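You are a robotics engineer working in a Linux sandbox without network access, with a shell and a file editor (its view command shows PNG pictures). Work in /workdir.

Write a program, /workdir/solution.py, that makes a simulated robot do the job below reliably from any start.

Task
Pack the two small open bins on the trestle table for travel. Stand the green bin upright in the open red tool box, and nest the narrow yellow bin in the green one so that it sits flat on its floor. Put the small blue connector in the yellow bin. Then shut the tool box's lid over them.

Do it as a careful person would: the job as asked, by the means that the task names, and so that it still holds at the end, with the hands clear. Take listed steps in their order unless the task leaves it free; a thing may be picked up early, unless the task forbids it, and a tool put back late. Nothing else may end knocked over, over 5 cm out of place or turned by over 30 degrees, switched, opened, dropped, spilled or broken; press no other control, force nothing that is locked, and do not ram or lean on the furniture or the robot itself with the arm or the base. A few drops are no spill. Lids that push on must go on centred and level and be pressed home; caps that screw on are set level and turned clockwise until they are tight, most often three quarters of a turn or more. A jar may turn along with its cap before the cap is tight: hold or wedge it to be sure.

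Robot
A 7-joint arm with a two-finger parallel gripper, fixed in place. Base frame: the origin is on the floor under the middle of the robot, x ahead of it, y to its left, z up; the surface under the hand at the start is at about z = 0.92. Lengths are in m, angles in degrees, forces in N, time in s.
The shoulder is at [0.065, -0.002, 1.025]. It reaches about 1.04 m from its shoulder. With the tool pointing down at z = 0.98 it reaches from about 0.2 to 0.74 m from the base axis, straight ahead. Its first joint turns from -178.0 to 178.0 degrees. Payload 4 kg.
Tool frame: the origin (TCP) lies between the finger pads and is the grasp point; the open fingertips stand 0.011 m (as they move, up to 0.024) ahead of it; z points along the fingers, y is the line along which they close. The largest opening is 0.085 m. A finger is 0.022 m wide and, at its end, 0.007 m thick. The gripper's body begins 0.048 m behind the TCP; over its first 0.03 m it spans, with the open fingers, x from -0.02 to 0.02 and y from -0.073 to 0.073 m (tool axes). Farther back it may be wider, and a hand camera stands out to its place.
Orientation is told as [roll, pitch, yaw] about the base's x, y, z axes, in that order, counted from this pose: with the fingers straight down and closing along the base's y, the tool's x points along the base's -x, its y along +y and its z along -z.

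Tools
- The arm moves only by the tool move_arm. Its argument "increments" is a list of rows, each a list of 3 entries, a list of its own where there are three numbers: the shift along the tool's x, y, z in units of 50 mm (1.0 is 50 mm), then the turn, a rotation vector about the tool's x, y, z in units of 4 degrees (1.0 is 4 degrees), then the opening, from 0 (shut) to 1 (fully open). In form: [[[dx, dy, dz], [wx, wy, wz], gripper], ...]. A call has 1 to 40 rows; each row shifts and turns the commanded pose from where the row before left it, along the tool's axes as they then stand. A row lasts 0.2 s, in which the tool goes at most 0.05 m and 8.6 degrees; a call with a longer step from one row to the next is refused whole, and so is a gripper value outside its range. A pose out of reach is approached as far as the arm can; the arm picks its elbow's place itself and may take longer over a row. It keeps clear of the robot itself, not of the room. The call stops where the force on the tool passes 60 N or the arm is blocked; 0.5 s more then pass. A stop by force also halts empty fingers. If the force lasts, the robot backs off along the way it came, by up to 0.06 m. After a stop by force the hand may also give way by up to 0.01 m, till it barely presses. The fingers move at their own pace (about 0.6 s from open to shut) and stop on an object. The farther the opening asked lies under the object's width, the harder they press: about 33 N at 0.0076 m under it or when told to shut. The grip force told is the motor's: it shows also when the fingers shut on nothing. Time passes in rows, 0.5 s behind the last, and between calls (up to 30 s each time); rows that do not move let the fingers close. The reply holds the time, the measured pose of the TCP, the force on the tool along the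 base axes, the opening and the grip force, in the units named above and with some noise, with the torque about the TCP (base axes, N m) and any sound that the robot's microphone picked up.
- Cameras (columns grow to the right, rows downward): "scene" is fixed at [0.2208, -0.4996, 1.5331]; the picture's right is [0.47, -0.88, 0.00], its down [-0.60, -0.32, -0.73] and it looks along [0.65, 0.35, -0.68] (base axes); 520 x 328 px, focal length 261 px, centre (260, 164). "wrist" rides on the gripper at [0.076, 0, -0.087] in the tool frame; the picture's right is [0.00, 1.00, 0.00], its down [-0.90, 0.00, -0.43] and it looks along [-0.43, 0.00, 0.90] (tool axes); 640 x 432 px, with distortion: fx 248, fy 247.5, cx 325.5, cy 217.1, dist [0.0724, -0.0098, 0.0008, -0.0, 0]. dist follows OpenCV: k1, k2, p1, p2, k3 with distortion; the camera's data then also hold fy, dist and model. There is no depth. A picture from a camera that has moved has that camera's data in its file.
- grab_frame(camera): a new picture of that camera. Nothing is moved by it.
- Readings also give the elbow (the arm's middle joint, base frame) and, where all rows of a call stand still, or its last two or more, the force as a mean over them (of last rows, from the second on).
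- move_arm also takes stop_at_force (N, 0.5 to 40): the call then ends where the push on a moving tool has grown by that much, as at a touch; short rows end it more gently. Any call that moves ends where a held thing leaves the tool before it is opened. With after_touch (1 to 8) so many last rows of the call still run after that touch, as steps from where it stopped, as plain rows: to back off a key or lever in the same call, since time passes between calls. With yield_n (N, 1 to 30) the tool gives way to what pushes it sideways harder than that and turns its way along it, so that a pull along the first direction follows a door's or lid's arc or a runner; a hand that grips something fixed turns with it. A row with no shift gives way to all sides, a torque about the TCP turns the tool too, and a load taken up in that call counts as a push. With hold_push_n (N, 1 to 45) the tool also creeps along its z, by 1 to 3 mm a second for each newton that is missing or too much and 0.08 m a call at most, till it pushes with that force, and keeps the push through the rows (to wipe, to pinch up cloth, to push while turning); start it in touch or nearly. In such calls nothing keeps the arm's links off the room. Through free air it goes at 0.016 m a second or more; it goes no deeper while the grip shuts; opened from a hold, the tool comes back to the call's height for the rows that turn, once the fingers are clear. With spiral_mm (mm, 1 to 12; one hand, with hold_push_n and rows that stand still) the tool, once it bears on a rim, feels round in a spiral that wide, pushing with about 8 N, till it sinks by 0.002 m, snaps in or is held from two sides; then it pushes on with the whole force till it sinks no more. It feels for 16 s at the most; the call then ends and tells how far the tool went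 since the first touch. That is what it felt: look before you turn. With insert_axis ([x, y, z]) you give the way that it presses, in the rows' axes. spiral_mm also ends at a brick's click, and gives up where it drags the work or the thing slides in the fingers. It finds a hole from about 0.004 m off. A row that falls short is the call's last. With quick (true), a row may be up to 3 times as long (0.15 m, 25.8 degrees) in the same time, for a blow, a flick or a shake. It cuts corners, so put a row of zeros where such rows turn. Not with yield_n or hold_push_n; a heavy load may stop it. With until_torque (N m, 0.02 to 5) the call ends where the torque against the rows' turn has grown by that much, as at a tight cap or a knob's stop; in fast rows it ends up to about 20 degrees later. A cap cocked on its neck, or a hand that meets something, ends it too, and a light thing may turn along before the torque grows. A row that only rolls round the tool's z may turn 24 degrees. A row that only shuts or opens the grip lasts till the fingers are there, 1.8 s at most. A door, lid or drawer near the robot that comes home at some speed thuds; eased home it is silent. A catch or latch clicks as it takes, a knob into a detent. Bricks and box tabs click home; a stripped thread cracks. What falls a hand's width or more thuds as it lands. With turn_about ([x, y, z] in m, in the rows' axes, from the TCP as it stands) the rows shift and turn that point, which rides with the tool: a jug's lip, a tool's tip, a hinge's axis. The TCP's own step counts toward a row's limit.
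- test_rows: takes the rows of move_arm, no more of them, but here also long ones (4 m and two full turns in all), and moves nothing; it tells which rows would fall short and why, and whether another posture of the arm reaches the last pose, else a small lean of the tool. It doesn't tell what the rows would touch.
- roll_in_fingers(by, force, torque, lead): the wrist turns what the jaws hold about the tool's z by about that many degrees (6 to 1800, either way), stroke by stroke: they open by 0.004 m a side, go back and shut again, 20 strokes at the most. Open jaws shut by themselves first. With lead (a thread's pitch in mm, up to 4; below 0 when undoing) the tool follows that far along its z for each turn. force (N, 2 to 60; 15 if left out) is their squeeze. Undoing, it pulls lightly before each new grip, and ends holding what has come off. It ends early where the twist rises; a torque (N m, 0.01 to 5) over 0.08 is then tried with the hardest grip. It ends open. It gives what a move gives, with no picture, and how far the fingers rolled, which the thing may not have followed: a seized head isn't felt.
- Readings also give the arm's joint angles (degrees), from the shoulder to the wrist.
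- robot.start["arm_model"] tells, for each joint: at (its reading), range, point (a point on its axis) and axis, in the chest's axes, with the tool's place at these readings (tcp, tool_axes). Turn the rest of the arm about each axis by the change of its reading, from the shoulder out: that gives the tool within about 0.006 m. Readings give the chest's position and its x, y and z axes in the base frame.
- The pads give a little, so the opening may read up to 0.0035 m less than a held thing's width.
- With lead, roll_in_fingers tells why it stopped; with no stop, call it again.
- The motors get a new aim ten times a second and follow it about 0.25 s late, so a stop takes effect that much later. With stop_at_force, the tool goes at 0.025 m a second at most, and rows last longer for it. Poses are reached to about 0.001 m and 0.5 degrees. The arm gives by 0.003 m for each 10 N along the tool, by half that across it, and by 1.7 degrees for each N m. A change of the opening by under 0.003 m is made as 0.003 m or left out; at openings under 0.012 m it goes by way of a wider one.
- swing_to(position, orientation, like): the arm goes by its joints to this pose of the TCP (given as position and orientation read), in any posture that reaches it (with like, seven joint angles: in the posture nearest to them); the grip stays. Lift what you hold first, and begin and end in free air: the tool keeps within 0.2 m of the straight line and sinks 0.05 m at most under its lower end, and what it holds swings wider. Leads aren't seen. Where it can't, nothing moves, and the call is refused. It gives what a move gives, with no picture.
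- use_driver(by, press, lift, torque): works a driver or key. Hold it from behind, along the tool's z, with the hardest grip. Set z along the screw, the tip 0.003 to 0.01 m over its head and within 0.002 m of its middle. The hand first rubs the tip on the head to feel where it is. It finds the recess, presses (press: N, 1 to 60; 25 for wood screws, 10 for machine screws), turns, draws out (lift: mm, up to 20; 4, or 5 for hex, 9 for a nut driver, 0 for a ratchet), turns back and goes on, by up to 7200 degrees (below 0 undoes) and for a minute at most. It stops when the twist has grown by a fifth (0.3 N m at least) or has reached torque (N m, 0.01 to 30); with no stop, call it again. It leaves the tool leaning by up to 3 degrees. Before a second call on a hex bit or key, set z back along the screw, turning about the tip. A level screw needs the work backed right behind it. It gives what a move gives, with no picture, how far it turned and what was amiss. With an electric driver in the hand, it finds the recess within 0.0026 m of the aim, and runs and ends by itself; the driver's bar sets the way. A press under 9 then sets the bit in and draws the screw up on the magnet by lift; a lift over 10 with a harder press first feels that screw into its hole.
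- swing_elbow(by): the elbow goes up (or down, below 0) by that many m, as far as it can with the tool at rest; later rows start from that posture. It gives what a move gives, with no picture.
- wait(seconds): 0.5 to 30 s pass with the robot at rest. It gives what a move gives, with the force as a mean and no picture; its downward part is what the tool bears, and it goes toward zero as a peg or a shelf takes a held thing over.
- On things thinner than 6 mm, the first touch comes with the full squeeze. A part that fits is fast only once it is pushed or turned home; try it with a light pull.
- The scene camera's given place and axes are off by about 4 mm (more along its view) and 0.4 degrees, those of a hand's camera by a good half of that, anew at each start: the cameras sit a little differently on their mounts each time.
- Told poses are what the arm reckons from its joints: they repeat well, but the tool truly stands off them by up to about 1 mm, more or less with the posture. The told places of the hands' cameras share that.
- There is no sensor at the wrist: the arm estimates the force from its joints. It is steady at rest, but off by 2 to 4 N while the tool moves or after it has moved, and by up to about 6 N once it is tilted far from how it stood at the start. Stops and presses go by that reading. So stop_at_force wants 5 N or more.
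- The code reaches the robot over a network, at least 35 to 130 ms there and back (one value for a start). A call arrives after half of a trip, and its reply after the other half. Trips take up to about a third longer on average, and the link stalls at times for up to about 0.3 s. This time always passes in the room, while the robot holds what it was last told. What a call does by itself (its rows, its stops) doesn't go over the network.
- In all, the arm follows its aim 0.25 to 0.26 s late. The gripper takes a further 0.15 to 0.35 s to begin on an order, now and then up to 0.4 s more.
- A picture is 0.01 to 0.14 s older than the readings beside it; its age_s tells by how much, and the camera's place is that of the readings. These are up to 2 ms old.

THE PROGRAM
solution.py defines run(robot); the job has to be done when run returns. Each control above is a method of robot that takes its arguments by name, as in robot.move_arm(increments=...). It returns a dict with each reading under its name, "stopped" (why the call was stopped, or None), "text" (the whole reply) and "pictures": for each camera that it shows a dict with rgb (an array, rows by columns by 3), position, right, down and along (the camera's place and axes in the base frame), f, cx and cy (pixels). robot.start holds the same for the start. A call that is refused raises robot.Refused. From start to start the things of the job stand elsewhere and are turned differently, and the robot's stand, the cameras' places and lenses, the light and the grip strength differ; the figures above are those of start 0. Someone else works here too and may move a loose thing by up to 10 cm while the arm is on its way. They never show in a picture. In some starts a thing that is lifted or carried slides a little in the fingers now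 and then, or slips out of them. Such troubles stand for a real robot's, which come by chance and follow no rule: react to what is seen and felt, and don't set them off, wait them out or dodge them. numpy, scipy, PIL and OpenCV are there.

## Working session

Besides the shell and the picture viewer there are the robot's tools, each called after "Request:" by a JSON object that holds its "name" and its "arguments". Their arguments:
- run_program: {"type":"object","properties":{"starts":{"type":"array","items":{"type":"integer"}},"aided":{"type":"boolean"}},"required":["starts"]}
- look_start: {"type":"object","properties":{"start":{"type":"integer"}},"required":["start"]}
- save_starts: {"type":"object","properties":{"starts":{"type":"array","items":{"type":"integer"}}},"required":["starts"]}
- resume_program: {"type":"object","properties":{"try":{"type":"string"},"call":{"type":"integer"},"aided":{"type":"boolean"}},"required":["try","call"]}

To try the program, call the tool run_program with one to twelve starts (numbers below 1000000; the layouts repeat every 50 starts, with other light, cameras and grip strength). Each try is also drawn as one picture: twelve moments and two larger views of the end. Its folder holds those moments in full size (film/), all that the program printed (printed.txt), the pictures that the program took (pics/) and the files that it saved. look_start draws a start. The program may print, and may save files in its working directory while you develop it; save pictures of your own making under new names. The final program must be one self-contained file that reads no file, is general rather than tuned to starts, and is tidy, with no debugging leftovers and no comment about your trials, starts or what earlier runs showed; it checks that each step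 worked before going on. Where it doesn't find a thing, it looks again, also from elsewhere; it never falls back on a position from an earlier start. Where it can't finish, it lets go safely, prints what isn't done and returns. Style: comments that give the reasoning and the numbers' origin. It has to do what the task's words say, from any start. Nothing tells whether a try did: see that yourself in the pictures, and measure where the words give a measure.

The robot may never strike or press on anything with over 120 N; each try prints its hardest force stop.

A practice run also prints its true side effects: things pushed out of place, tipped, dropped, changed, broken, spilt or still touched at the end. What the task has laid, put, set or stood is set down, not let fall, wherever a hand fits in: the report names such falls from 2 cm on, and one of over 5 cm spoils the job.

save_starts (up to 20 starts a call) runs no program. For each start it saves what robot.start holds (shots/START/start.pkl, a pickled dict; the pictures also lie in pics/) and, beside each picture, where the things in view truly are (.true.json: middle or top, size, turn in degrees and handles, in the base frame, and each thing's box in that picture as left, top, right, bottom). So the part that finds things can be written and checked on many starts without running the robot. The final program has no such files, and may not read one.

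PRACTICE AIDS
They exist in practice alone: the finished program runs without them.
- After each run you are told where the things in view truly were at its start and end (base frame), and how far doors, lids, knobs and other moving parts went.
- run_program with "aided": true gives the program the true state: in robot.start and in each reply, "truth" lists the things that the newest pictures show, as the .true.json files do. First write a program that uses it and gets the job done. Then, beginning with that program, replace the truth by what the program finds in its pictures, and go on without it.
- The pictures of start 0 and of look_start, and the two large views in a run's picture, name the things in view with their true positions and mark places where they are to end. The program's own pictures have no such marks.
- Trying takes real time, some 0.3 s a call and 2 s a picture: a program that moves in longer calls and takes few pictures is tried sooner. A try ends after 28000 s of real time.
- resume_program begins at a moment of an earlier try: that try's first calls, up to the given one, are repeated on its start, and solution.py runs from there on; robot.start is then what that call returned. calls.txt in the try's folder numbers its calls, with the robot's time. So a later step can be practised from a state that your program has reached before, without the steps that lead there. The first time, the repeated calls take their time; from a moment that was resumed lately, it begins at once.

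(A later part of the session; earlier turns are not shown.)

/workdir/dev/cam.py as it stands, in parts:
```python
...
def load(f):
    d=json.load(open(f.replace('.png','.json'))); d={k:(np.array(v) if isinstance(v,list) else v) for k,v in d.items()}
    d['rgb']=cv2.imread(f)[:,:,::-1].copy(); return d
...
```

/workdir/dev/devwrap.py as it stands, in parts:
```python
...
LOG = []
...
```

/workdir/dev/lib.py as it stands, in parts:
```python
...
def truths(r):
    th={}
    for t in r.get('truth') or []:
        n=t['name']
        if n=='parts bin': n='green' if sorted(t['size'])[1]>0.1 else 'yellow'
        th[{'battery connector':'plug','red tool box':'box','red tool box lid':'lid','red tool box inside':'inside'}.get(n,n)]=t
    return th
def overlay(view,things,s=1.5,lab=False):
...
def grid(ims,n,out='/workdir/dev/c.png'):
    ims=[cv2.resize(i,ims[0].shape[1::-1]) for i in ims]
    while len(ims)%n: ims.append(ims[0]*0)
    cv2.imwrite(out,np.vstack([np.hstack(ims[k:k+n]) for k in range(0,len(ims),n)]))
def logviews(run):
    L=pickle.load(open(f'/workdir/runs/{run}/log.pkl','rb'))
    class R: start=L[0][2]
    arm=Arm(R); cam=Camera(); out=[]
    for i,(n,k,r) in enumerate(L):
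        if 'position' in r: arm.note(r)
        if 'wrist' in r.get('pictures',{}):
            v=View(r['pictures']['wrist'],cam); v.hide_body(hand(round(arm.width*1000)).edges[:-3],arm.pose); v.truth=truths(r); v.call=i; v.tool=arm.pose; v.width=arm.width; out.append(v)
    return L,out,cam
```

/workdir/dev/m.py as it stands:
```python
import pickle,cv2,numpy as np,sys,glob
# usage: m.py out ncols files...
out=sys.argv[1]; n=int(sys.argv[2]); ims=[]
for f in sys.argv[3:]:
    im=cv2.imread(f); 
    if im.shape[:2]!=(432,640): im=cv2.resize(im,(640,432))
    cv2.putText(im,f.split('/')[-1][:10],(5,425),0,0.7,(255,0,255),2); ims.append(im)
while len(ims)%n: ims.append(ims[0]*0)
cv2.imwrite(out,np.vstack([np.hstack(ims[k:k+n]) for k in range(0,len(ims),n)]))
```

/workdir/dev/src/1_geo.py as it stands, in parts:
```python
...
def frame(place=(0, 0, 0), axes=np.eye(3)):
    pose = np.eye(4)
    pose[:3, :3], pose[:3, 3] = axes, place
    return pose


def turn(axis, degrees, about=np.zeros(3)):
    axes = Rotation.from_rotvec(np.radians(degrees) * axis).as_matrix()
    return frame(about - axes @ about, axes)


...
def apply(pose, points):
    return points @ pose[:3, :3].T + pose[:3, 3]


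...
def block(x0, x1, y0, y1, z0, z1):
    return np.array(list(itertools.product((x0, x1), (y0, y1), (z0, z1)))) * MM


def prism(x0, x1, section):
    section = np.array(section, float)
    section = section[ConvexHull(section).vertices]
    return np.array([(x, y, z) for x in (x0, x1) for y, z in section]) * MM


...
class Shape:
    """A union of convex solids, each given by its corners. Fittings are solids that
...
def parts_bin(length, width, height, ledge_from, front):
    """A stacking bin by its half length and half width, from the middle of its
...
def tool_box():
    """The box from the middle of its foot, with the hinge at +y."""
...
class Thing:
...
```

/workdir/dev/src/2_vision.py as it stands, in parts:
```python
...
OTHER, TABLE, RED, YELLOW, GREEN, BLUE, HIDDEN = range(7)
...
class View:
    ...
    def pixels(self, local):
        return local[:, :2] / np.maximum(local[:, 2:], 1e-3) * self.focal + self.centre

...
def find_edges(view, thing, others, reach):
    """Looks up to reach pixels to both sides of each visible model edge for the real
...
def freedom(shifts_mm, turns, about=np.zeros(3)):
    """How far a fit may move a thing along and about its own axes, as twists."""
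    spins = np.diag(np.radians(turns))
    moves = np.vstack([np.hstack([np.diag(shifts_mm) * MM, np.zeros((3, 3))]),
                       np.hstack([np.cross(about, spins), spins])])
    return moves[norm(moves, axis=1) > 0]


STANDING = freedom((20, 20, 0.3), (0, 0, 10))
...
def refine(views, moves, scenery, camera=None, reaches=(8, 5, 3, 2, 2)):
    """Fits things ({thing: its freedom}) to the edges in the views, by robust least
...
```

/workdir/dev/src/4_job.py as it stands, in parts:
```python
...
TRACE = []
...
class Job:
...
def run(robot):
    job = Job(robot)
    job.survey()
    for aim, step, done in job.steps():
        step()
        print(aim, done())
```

```bash
cd /workdir/dev; cat ../runs/009_start1/trace.txt; echo; cat > calls.py <<'E'
from lib import *
L=pickle.load(open(f'/workdir/runs/{sys.argv[1]}/log.pkl','rb'))
a,b=int(sys.argv[2]),int(sys.argv[3])
for i,(n,k,r) in list(enumerate(L))[a:b]:
    if 'position' in r: print(i,n,len(k.get('increments',[])),r['position'],r['orientation'],'F',r['force'],'w',r['grip_width'],'t',r['time'],r.get('stopped') or '',r['joint angles'] if len(sys.argv)>4 else '', r.get('sounds',r.get('sound','')))
    else:
        th=truths(r); print(i,n,r.get('refused',''),{n:(th[n]['centre'],th[n]['yaw'],th[n]['tilt']) for n in('green','yellow','plug') if n in th})
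E
python calls.py 009_start1 78 82 q; wc ../solution.py
```

```text
search 10 green bin [(0.6, 1906), (0.39, 1141), (0.39, 1146), (0.6, 1914)]
search 10 yellow bin [(0.65, 1643), (0.38, 1022), (0.36, 958), (0.65, 1650)]
survey [ 2.2 -0.5  0.5 -0.1  0.2 -0.3] [0.6  0.68 0.77]
search 10 blue connector [(0.58, 467), (0.58, 467), (0.58, 467), (0.58, 467)]
roomiest 7.83 (np.float64(8.0), np.float64(0.06908280403959818), np.int64(1), (np.float64(167.56509527287233), array([ 0., -0.,  0.]))) 0.02
track 12 green bin 0.75 352.0 [-0.2  0.2  0.3  0.   0.   0.2]
track 14 green bin 0.94 698.0 [ 0.2  0.   0.5  0.   0.  -0.1]
grip 4.2
track 18 green bin 0.94 378.0 [ 0.4  0.7 -0.7  0.1 -0.  -0.1]
hold [-4.00e-01 -7.23e+01  8.11e+01 -1.00e-01  1.80e+02 -2.00e-01] 4.2
track 22 green bin 0.88 177.0 [ 1.6 -1.4  0.7 -0.4 -0.5  0.5]
hold [ -2.  -73.6  80.5   0.8 179.4   0.4] 4.2
track 22 red tool box 0.98 59.0 [-0.  -2.   0.   0.   0.   0.1]
steer [ 1.5 -3.4  0.7 -0.4 -0.5  0.4]
track 24 green bin 0.9 179.0 [-2.1 -2.5 -4.  -2.3 -0.1 -0.1]
hold [ 1.000e-01 -7.610e+01  8.440e+01  5.000e-01  1.793e+02  4.000e+00] 4.2
track 24 red tool box 0.6 52.0 [-0.   1.1  0.1  0.   0.  -0.9]
steer [-2.  -1.4 -4.1 -2.3 -0.1  0.8]
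track 26 green bin 0.93 186.0 [-0.  -0.3 -0.3 -0.2  0.4 -0.1]
hold [ 1.000e-01 -7.650e+01  8.470e+01  4.000e-01  1.796e+02  4.300e+00] 4.2
track 26 red tool box 0.69 62.0 [-0.  -0.   0.1  0.   0.   0.2]
steer [-0.1 -0.4 -0.4 -0.2  0.4 -0.3]
set down -0.6 None
track 32 green bin 0.68 559.0 [ 0.9  0.7  3.8  1.1  0.  -0.4]
stands_in green bin [ -0.9   4.3   7.8  -0.    1.8 179.6]
roomiest 7.28 (np.float64(8.0), np.float64(0.11973982887782723), np.int64(6), (np.float64(201.5531691980089), array([ 0., -0.,  0.]))) 0.02
track 34 yellow bin 0.7 410.0 [ 0.  -0.7  0.   0.   0.   0. ]
track 36 yellow bin 0.79 445.0 [ 0.3  0.1 -0.   0.   0.  -0.1]
grip 4.2
track 40 yellow bin 0.91 140.0 [-0.2 -1.   2.2 -1.9 -0.1 -0. ]
hold [  0.2 -34.   53.2  -0.  179.9   3. ] 4.2
track 44 yellow bin 0.85 133.0 [ 0.1 -0.7 -5.4 -1.2 -0.8  0.3]
hold [ 1.00e-01 -3.49e+01  5.85e+01  5.00e-01  1.79e+02  4.80e+00] 4.2
track 44 green bin 0.58 110.0 [-0.3 -0.  -0.  -0.   0.   0.1]
steer [ 0.4 -0.7 -5.3 -1.2 -0.8  0.2]
track 46 yellow bin 0.85 133.0 [ 0.8 -0.8  0.3 -0.5  0.2  0.3]
hold [ -0.8 -35.7  58.2   0.9 179.2   5.6] 4.2
track 46 green bin 0.5 93.0 [ 0.3 -0.3  0.  -0.  -0.  -0. ]
steer [ 0.5 -0.5  0.3 -0.5  0.2  0.3]
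track 48 yellow bin 0.85 133.0 [-0.4  0.6 -0.7  0.3 -0.2 -0.2]
hold [ -0.4 -35.2  58.9   0.6 179.    5.1] 4.2
track 48 green bin 0.5 149.0 [-0.1 -0.7  0.3 -0.  -0.  -0.2]
steer [-0.3  1.2 -1.   0.3 -0.2  0. ]
track 50 yellow bin 0.85 135.0 [-0.  -0.1  0.7  0.  -0.2  0.1]
hold [ -0.3 -35.2  58.3   0.8 178.8   5.1] 4.2
track 50 green bin 0.45 118.0 [ 0.1  0.   0.2 -0.  -0.  -0.2]
steer [-0.1 -0.1  0.4  0.  -0.2  0.3]
track 53 yellow bin 0.87 136.0 [ 0.4 -1.4 -1.7 -1.5  0.4 -0. ]
hold [ -0.8 -36.7  59.9   0.7 179.2   7.5] 4.2
track 53 green bin 0.83 182.0 [-1.  -0.4  0.4 -0.  -0.   0.2]
steer [ 1.4 -1.  -2.1 -1.5  0.4 -0.3]
track 55 yellow bin 0.83 134.0 [-0.3 -0.2 -1.9 -0.9  0.3 -0.4]
hold [ -0.5 -37.1  61.7  -0.  179.4   8.9] 4.2
track 55 green bin 0.76 168.0 [-0.   0.3  0.  -0.  -0.   0. ]
steer [-0.3 -0.5 -1.9 -0.9  0.3 -0.5]
set down 1.32 None
track 61 yellow bin 0.91 259.0 [ 0.6 -3.8 -1.4 -2.5 -0.3  0.1]
stands_in yellow bin [  0.4 -12.1   3.3  -3.1  -0.6  -0.1]
roomiest 7.8 (np.float64(8.0), np.float64(0.2039449649999663), np.int64(0), (np.float64(216.71009369999393), array([ 0., -0.,  0.]))) 0.03
track 63 blue connector 0.69 81.0 [-0.3  0.3  0.   0.   0.  -0.7]
track 65 blue connector 0.49 65.0 [-0.7  0.1  0.   0.   0.   1.6]
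grip 17.9
track 69 blue connector 0.61 23.0 [-1.9 -0.1 -1.6 -0.2  1.1 -0. ]
hold [-1.900e+00  1.000e-01  3.000e+01  1.798e+02  0.000e+00  1.700e+00] 17.9
track 71 blue connector 0.62 25.0 [ 0.8  0.  -0.7  0.1 -0.1  0. ]
hold [-1.100e+00  1.000e-01  3.070e+01  1.799e+02 -0.000e+00  1.600e+00] 17.9
roomiest 6.54 (np.float64(6.53754200392427), np.float64(0.0), np.int64(0), (np.float64(198.40955279182185), array([ 0., -0.,  0.]))) 0.03
track 73 blue connector 0.53 20.0 [ 0.7  0.1 -4.2  0.1 -2.1  0. ]
hold [-5.0e-01  1.0e-01  3.5e+01 -1.8e+02  0.0e+00  1.8e+00] 17.9
track 73 yellow bin 0.7 331.0 [-0.4  0.8 -0.1  0.  -0.  -0.1]
set down -2.06 None
track 79 blue connector 0.59 82.0 [ 2.4 -2.   4.  -4.8 -2.5  3.8]
stands_in blue connector [ -1.2  -3.1  -0.1  -5.2   1.8 -71. ]
78 grab_frame  {'green': ([0.685, -0.049, 0.967], 89.0, 0), 'yellow': ([0.696, -0.05, 0.958], 89.0, 0), 'plug': ([0.698, -0.051, 0.947], -166.0, 0)}
79 move_arm 28 [0.4016, -0.0872, 1.1713] [0.4, 0.5, 76.6] F [2.8, 0.9, 0.2] w 0.0597 t 139.7  [-8.7, 5.7, 6.2, 77.5, -0.1, 97.2, -88.5] 
80 move_arm 12 [0.7816, -0.0151, 1.2368] [-54.1, 0.3, 90.0] F [2.2, -2.3, 1.5] w 0.0597 t 142.7  [-0.4, 21.8, 2.3, 67.6, -4.1, 36.5, -85.7] 
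 1077  6517 52861 ../solution.py
```

View /workdir/runs/009_start1/film.png

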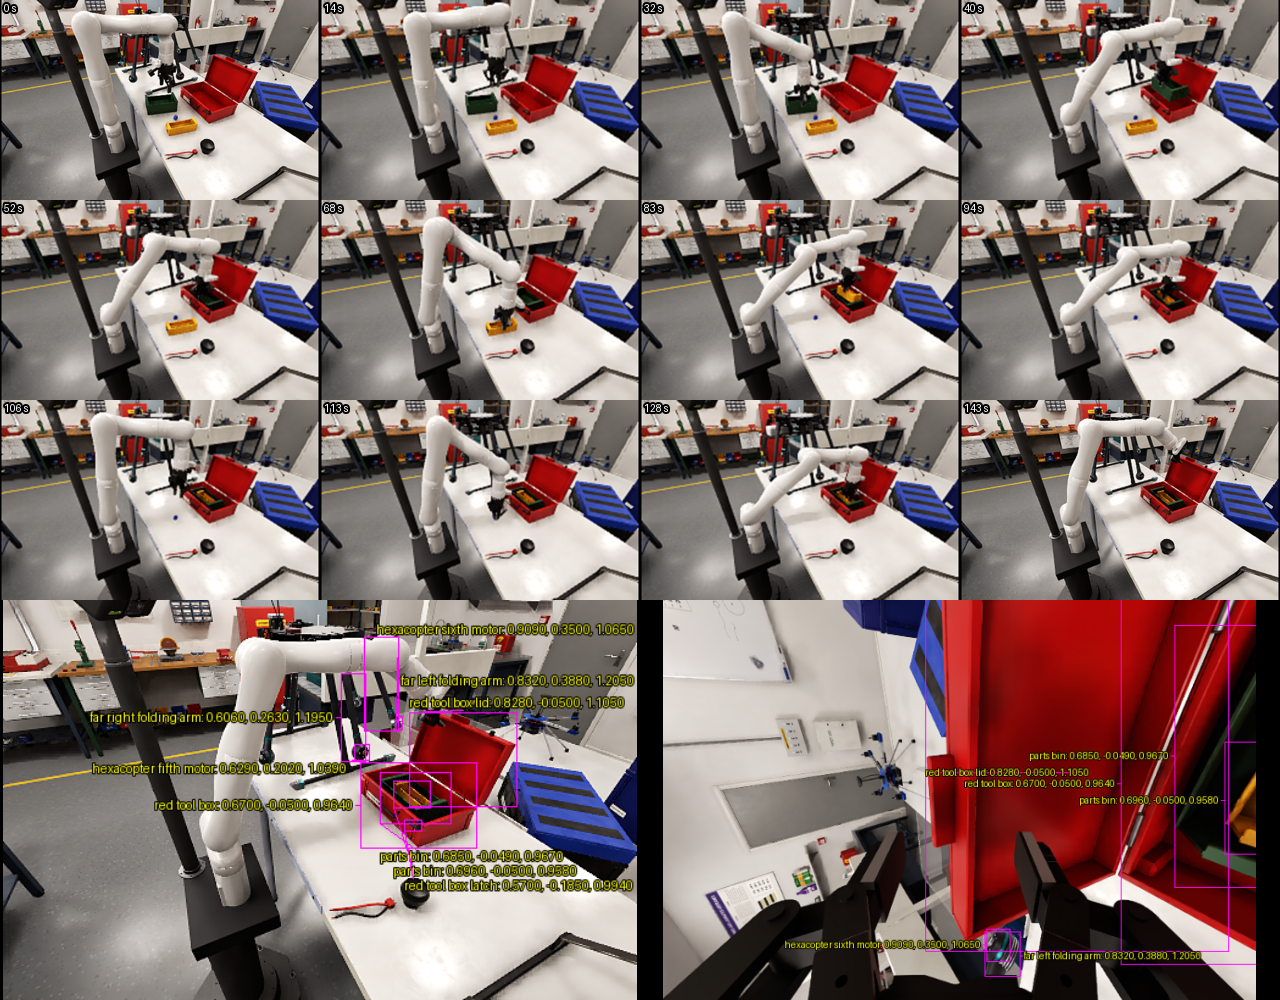

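```bash
cd /workdir/dev; python - <<'E'
import pickle
L=pickle.load(open('/workdir/runs/009_start1/log.pkl','rb'))
print(L[-1][2]['text']); print(L[-1][1]['increments'][-1])
E
python calls.py 009_start1 13 62 | cut -c1-150
```

```text
time: 142.7
position: [0.7816, -0.0151, 1.2368]
orientation: [-54.1, 0.3, 90.0]
force: [2.2, -2.3, 1.5]
ft_torque: [-0.06, 0.67, 0.26]
grip_width: 0.0597
grasp_force: 0.2
joint angles: [-0.4, 21.8, 2.3, 67.6, -4.1, 36.5, -85.7]
elbow: [0.2169, -0.0069, 1.4149]
joints allow a turn about the tool's z of: [120.0, -300.0]
chest position: [-0.0, -0.0001, 1.0247]
chest axes: [[1.0, 0.0, 0.0], [0.0, 1.0, 0.0], [0.0, 0.0, 1.0]]
[[-0.1264033080003573, -0.48986567257492286, 0.4125805774151564], [1.1458244259015409, -0.00553287565863217, -0.13825804705083336], 0.7058823529411764]
13 grab_frame  {'green': ([0.39, 0.062, 0.96], 166.0, 0), 'yellow': ([0.405, -0.174, 0.947], 170.0, 0), 'plug': ([0.421, -0.09, 0.932], -160.0, 0)}
14 move_arm 8 [0.3728, -0.0088, 1.0016] [0.0, 0.0, 166.1] F [1.7, -0.5, 1.7] w 0.0239 t 30.4   
15 move_arm 2 [0.3728, -0.0089, 1.0019] [0.0, 0.0, 166.0] F [-0.6, -0.6, 3.4] w 0.0042 t 32.1   
16 move_arm 2 [0.3726, -0.0091, 1.0165] [0.3, 0.0, 166.1] F [1.7, 0.3, -2.2] w 0.0042 t 33.1   
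17 grab_frame  {'green': ([0.389, 0.062, 0.974], 166.0, 0), 'yellow': ([0.405, -0.174, 0.947], 170.0, 0), 'plug': ([0.421, -0.09, 0.932], -160.0, 0)}
18 move_arm 5 [0.3722, -0.0089, 1.111] [0.1, 0.1, 166.0] F [1.3, -1.0, -0.7] w 0.0042 t 35.1   
19 move_arm 22 [0.6142, -0.0505, 1.1094] [-0.1, -0.1, 90.2] F [0.7, -1.4, -1.5] w 0.0042 t 40.1   
20 move_arm 1 [0.6139, -0.0505, 1.105] [-0.2, 0.0, 90.2] F [0.2, 0.0, -1.9] w 0.0042 t 40.9   
21 grab_frame  {'green': ([0.687, -0.049, 1.063], 90.0, 0), 'yellow': ([0.405, -0.174, 0.947], 170.0, 0), 'plug': ([0.421, -0.09, 0.932], -160.0, 0)}
22 move_arm 15 [0.6105, -0.0509, 1.0328] [0.1, 0.3, 89.8] F [1.8, -0.9, -2.9] w 0.0042 t 45.0   
23 grab_frame  {'green': ([0.684, -0.05, 0.991], 90.0, 0), 'yellow': ([0.405, -0.174, 0.947], 170.0, 0), 'plug': ([0.421, -0.09, 0.932], -160.0, 0)}
24 move_arm 3 [0.6121, -0.0475, 1.0407] [2.4, 0.8, 88.8] F [0.2, -2.3, -1.8] w 0.0042 t 46.5   
25 grab_frame  {'green': ([0.684, -0.048, 0.995], 89.0, 3), 'yellow': ([0.405, -0.174, 0.947], 170.0, 0), 'plug': ([0.421, -0.09, 0.932], -160.0, 0)}
26 move_arm 4 [0.6125, -0.0484, 1.0209] [2.6, 0.4, 88.9] F [1.4, -0.8, -0.9] w 0.0042 t 48.2   
27 move_arm 10 [0.6129, -0.0487, 1.0147] [2.4, 0.3, 89.2] F [1.4, -1.8, -1.5] w 0.0042 t 50.9   
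28 move_arm 2 [0.6125, -0.0486, 1.0129] [2.6, 0.2, 89.1] F [2.1, 0.0, 0.3] w 0.0129 t 52.3   
29 move_arm 4 [0.6122, -0.0482, 1.0432] [2.6, 0.2, 89.1] F [1.2, -0.2, 0.5] w 0.0129 t 54.1   
30 move_arm 4 [0.6123, -0.0481, 1.1104] [2.6, 0.3, 89.1] F [1.3, -0.6, -0.1] w 0.0129 t 55.5   
31 grab_frame  {'green': ([0.685, -0.049, 0.967], 89.0, 0), 'yellow': ([0.405, -0.174, 0.947], 170.0, 0), 'plug': ([0.421, -0.09, 0.932], -160.0, 0)}
32 move_arm 28 [0.3987, -0.2071, 1.1112] [0.0, -0.1, 170.2] F [1.5, -0.3, 1.0] w 0.0239 t 62.3   
33 grab_frame  {'green': ([0.685, -0.049, 0.967], 89.0, 0), 'yellow': ([0.405, -0.174, 0.947], 170.0, 0), 'plug': ([0.421, -0.09, 0.932], -160.0, 0)}
34 move_arm 5 [0.3994, -0.2065, 1.0156] [0.0, -0.1, 170.2] F [2.2, -1.0, 1.7] w 0.0239 t 64.2   
35 grab_frame  {'green': ([0.685, -0.049, 0.967], 89.0, 0), 'yellow': ([0.405, -0.174, 0.947], 170.0, 0), 'plug': ([0.421, -0.09, 0.932], -160.0, 0)}
36 move_arm 8 [0.3991, -0.2064, 0.976] [0.0, -0.1, 170.2] F [-0.3, -0.8, -0.4] w 0.0239 t 66.8   
37 move_arm 2 [0.399, -0.2063, 0.976] [0.0, -0.1, 170.2] F [0.0, 0.0, -0.5] w 0.0042 t 68.4   
38 move_arm 2 [0.3993, -0.2067, 0.9914] [0.1, -0.1, 170.2] F [1.0, -1.2, -1.2] w 0.0042 t 69.4   
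39 grab_frame  {'green': ([0.685, -0.049, 0.967], 89.0, 0), 'yellow': ([0.405, -0.175, 0.963], 170.0, 0), 'plug': ([0.421, -0.09, 0.932], -160.0, 0)}
40 move_arm 5 [0.3989, -0.2065, 1.0846] [0.1, -0.1, 170.2] F [1.6, -2.2, -1.8] w 0.0042 t 71.3   
41 move_arm 29 [0.6628, -0.0424, 1.0862] [3.1, 5.0, 89.1] F [-0.1, -1.8, 0.4] w 0.0042 t 77.9   
42 move_arm 2 [0.6622, -0.0436, 1.078] [3.1, 5.0, 89.1] F [0.8, -0.3, 0.4] w 0.0042 t 78.9   
43 grab_frame  {'green': ([0.685, -0.049, 0.967], 89.0, 0), 'yellow': ([0.694, -0.047, 1.042], 89.0, 6), 'plug': ([0.421, -0.09, 0.932], -160.0, 0)}
44 move_arm 2 [0.6625, -0.042, 1.0836] [3.6, 6.1, 89.1] F [-0.2, -0.2, -1.0] w 0.0042 t 80.4   
45 grab_frame  {'green': ([0.685, -0.049, 0.967], 89.0, 0), 'yellow': ([0.694, -0.046, 1.048], 89.0, 7), 'plug': ([0.421, -0.09, 0.932], -160.0, 0)}
46 move_arm 7 [0.6623, -0.046, 1.0495] [4.8, 5.7, 88.7] F [1.9, -0.3, 0.1] w 0.0042 t 82.8   
47 grab_frame  {'green': ([0.685, -0.049, 0.967], 89.0, 0), 'yellow': ([0.692, -0.05, 1.013], 89.0, 7), 'plug': ([0.421, -0.09, 0.932], -160.0, 0)}
48 move_arm 7 [0.6627, -0.0483, 1.0168] [4.5, 5.9, 88.7] F [0.8, -0.9, 0.0] w 0.0042 t 85.2   
49 grab_frame  {'green': ([0.685, -0.049, 0.967], 89.0, 0), 'yellow': ([0.693, -0.053, 0.981], 89.0, 7), 'plug': ([0.421, -0.09, 0.932], -160.0, 0)}
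50 move_arm 8 [0.6621, -0.0448, 1.0043] [4.4, 1.3, 88.3] F [0.9, 0.5, -0.7] w 0.0042 t 87.8   
51 move_arm 1 [0.6622, -0.0474, 1.0026] [4.5, 1.3, 88.3] F [1.9, -0.9, -0.1] w 0.0042 t 88.6   
52 grab_frame  {'green': ([0.685, -0.049, 0.967], 89.0, 0), 'yellow': ([0.693, -0.049, 0.966], 88.0, 5), 'plug': ([0.421, -0.09, 0.932], -160.0, 0)}
53 move_arm 2 [0.6623, -0.0492, 1.0049] [5.7, 0.8, 88.4] F [2.5, -0.5, -0.4] w 0.0042 t 89.9   
54 grab_frame  {'green': ([0.685, -0.049, 0.967], 89.0, 0), 'yellow': ([0.692, -0.051, 0.968], 88.0, 6), 'plug': ([0.421, -0.09, 0.932], -160.0, 0)}
55 move_arm 1 [0.663, -0.0497, 1.004] [6.7, 0.4, 88.9] F [1.4, -0.9, -0.3] w 0.0042 t 91.1   
56 move_arm 10 [0.6635, -0.0492, 0.9986] [6.3, 0.1, 89.0] F [1.1, -1.2, 4.8] w 0.0042 t 93.7   
57 move_arm 2 [0.6637, -0.0492, 0.9986] [6.2, 0.0, 89.0] F [2.2, -0.1, 1.0] w 0.0129 t 95.5   
58 move_arm 4 [0.6633, -0.0496, 1.0258] [6.8, 0.3, 89.0] F [0.9, -1.1, -1.1] w 0.0129 t 97.3   
59 move_arm 5 [0.6642, -0.0492, 1.1075] [0.8, 1.0, 88.9] F [0.2, -0.2, -0.3] w 0.0129 t 99.0   
60 grab_frame  {'green': ([0.685, -0.049, 0.967], 89.0, 0), 'yellow': ([0.696, -0.05, 0.958], 89.0, 0), 'plug': ([0.421, -0.09, 0.932], -160.0, 0)}
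61 move_arm 28 [0.423, -0.0889, 1.1102] [0.3, -0.7, -157.2] F [0.2, 0.0, 0.3] w 0.0338 t 106.1   
```

```bash
cd /workdir/runs/009_start1/pics; ls | grep png | tr '\n' ' '; python /workdir/dev/m.py /workdir/dev/c.png 3 017_wrist.png 021_wrist.png 025_wrist.png 039_wrist.png 043_wrist.png 054_wrist.png
```

```text
000_scene.png 000_wrist.png 003_wrist.png 006_wrist.png 008_wrist.png 011_wrist.png 014_wrist.png 016_wrist.png 021_wrist.png 026_wrist.png 028_wrist.png 031_wrist.png 038_wrist.png 041_wrist.png 043_wrist.png 048_wrist.png 053_wrist.png 055_wrist.png 057_wrist.png 060_wrist.png 064_wrist.png 066_wrist.png 074_wrist.png 077_wrist.png 079_wrist.png 084_wrist.png 086_wrist.png 089_wrist.png 096_wrist.png [ WARN:0@0.009] global loadsave.cpp:275 findDecoder imread_('017_wrist.png'): can't open/read file: check file path/integrity
Traceback (most recent call last):
  File "/workdir/dev/m.py", line 6, in <module>
    if im.shape[:2]!=(432,640): im=cv2.resize(im,(640,432))
       ^^^^^^^^
AttributeError: 'NoneType' object has no attribute 'shape'
```

```bash
cd /workdir/dev; cat > replay.py <<'E'
# replays a logged try through the current sources; records overlays at each look
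from lib import *
import lib
class Diverged(Exception): pass
def replay(run,hook=None,check=True):
    L=pickle.load(open(f'/workdir/runs/{run}/log.pkl','rb')); lib.LOG=[L[0]]; lib.TRACE.clear()
    class R:
        start=L[0][2]; Refused=KeyError
        def __getattr__(s,n):
            def f(**k):
                i=len(lib.LOG)
                if hook and lib.LOG[-1][0]=='grab_frame': hook(i-1,J[0],V[-1])
                if i>=len(L) or L[i][0]!=n: raise Diverged(f'{i} {n}')
                lib.LOG.append(L[i]); return L[i][2]
            return f
    J=[];V=[]; oi=Job.__init__; ol=Job.look
    def ni(s,r): oi(s,r); J.append(s)
    def nl(s): V.append(ol(s)); return V[-1]
    Job.__init__=ni; Job.look=nl
    try: lib.run(R())
    except (Diverged,Setback) as e: print('END',repr(e))
    finally: Job.__init__=oi; Job.look=ol
    return J[0],V,L
if __name__=='__main__':
    want=[int(a) for a in sys.argv[3:]]; ims=[]
    def hook(i,j,v):
        if i in want:
            im=overlay(v,j.things,float(sys.argv[2])); cv2.putText(im,str(i),(5,25),0,.8,(255,255,255),2); ims.append(im)
            if i==want[-1]: raise Diverged('done')
    replay(sys.argv[1],hook); grid(ims,2 if float(sys.argv[2])>1.1 else 3)
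E
python replay.py 009_start1 1.4 17 21 39 47
```

```text
the green bin stands in the tool box True
END Diverged('done')
```

View /workdir/dev/c.png

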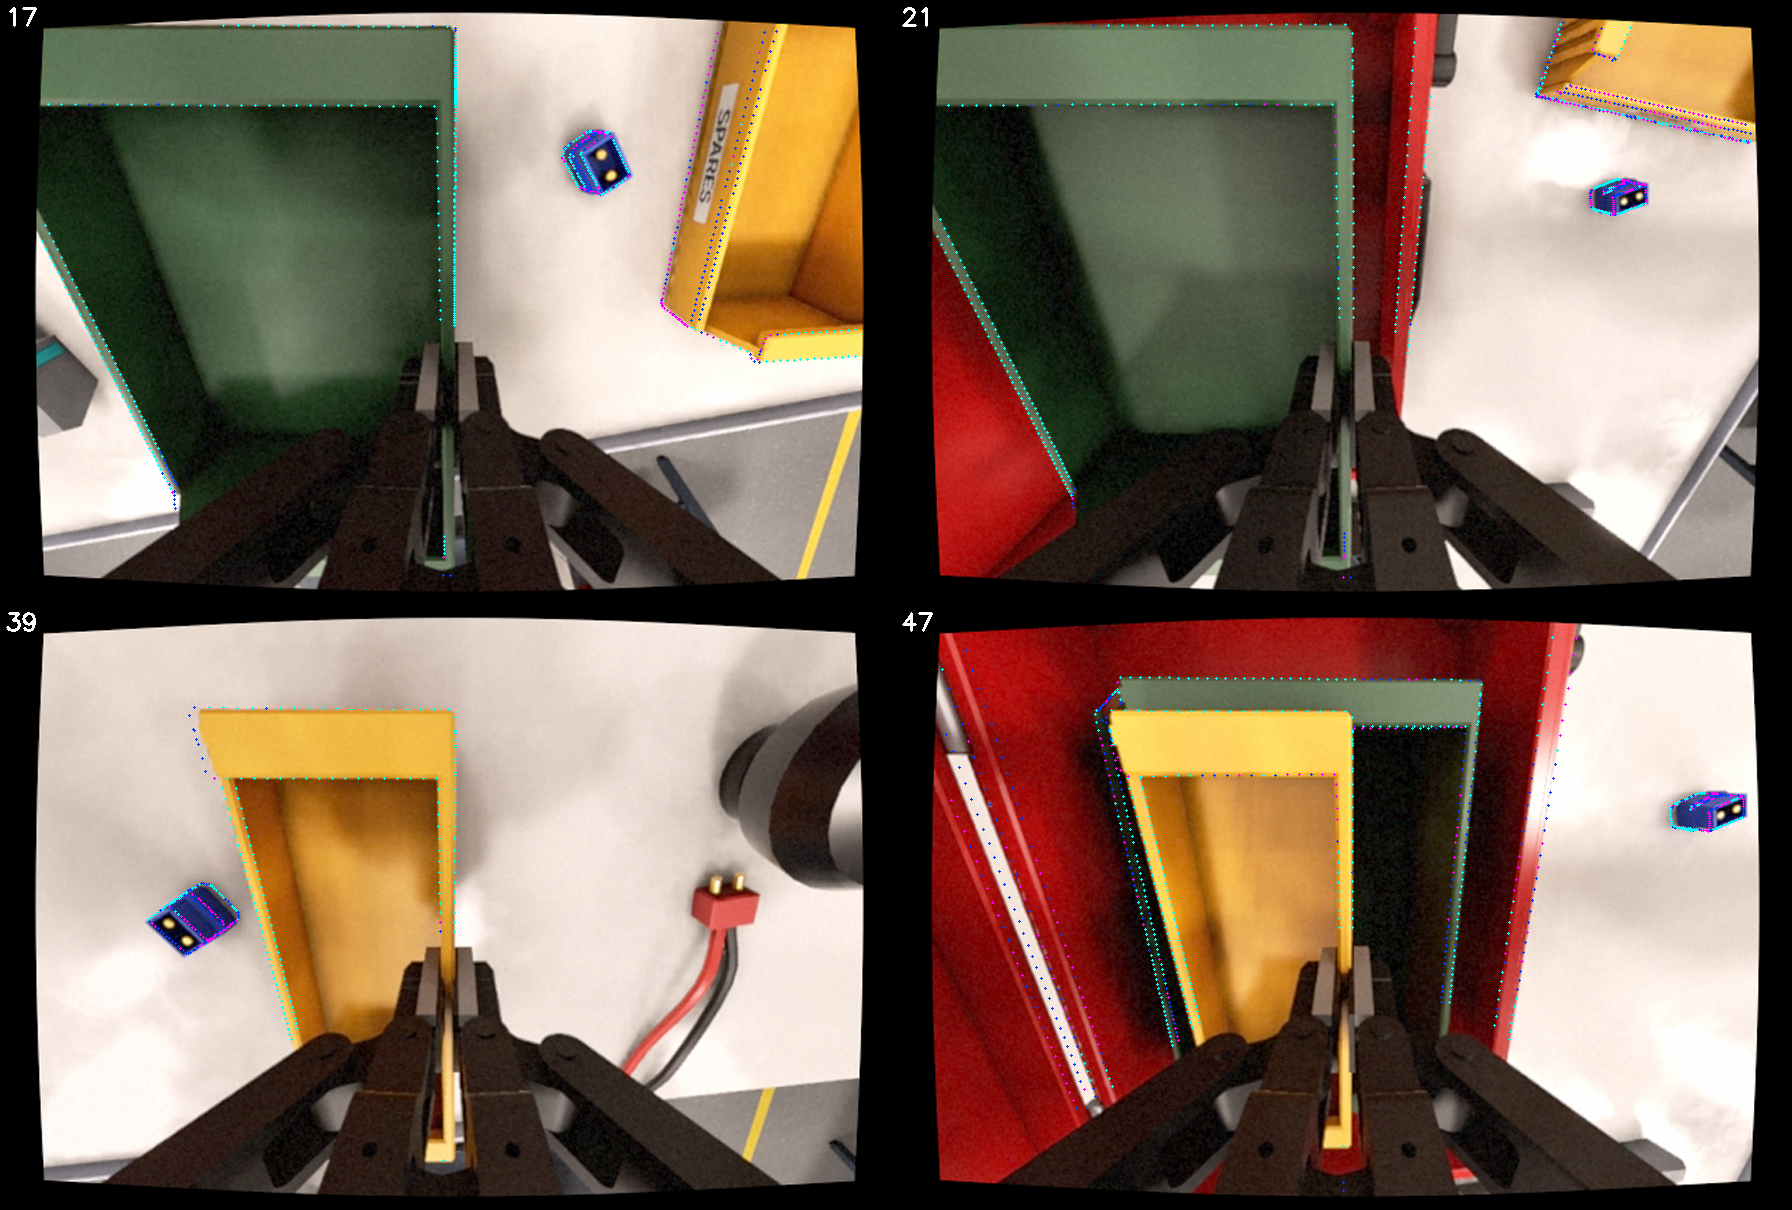

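```bash
cd /workdir/dev; cat > t10.py <<'E'
from lib import *
from scipy.optimize import minimize
def pb(length,width,height,lf,front,ft,fo,li,slope,wt):
    body=length-3
    solids=[block(-body,body,-width+fo,width,0,3),block(-body,body,width-wt,width,0,height),block(-body,body,-width+fo,ft-width,0,front),block(body,length,lf+3,width-3,2,height-4)]
    end=[(-width+fo,0),(width,0),(width,height),(lf+slope,height),(-width+fo,front-2)]
    for side in(1,-1): solids+=[prism(side*(body-4),side*body,end),block(side*(length-li),side*length,lf,width,height-4,height)]
    return Shape(solids)
data={'green':[],'yellow':[]}
for run,sel in (('009_start1',dict(green=range(0,14),yellow=range(0,36))),('008_start27',{}),('008_start18',{})):
    L,views,cam=logviews(run); th={}
    for v in views[:5]: th.update(v.truth)
    box=Thing('box',RED,tool_box()); g=Thing('green',GREEN,parts_bin(98,75,80,-45,43)); y=Thing('yellow',YELLOW,parts_bin(83,35,55,-21.5,27.5))
    for t,n in((box,'inside'),(g,'green'),(y,'yellow')):
        T=th[n]; c=T.get('centre',T.get('top')); t.pose=frame((c[0],c[1],.92))@turn(Z,T['yaw'])
    refine(views[:5],{t:freedom((.3,.3,.1),(0,0,.3)) for t in (box,g,y)},[box,g,y],cam,(8,6,4,3,2,2))
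    for t in(g,y):
        for v in views:
            if v.call in sel.get(t.name,range(99)) and len(find_edges(v,t,[],3)[0])>200: data[t.name].append((v,t.pose))
for name,col,p in(('yellow',YELLOW,[83,35,55,-21.5,27.5,4,0,14,0,4]),('green',GREEN,[98,75,80,-45,43,4,0,14,0,4])):
    p=np.array(p,float); D=data[name]; print(name,len(D))
    def cost(p):
        t=Thing(name,col,pb(*p)); tot=0;n=0
        for v,T in D:
            t.pose=T; refine([v],{t:STANDING},[],reaches=(3,))
            P,f,nr,c=find_edges(v,t,[],3); m=((v.pixels(apply(inv(v.pose)@t.pose,P))-f)*nr).sum(1); tot+=np.exp(-.5*(m/.6)**2).sum(); n+=c
        return tot/n
    b=cost(p); print(b)
    for st in(1,.5):
        for k in (4,5,6,3,8,7,9,0,1):
            for sg in(1,-1):
                for _ in range(5):
                    q=p.copy(); q[k]+=sg*st; c=cost(q)
                    if c>b+.001: b,p=c,q
                    else: break
        print(b,p,flush=True)
E
timeout 550 python t10.py
```

```text
yellow 20
0.6444383487083427
0.712649017932328 [ 83.   35.   55.  -20.5  31.5   4.    0.   14.    0.    4. ]
0.7147901603668892 [ 83.   35.   55.  -20.5  31.    4.    0.   14.    0.    4. ]
green 16
0.6302541864636437
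0.631520191909497 [ 98.  75.  80. -45.  44.   4.   0.  14.   0.   4.]
0.6367382586155392 [ 98.   75.   80.  -45.   43.5   4.    0.   14.    0.    3.5]
```

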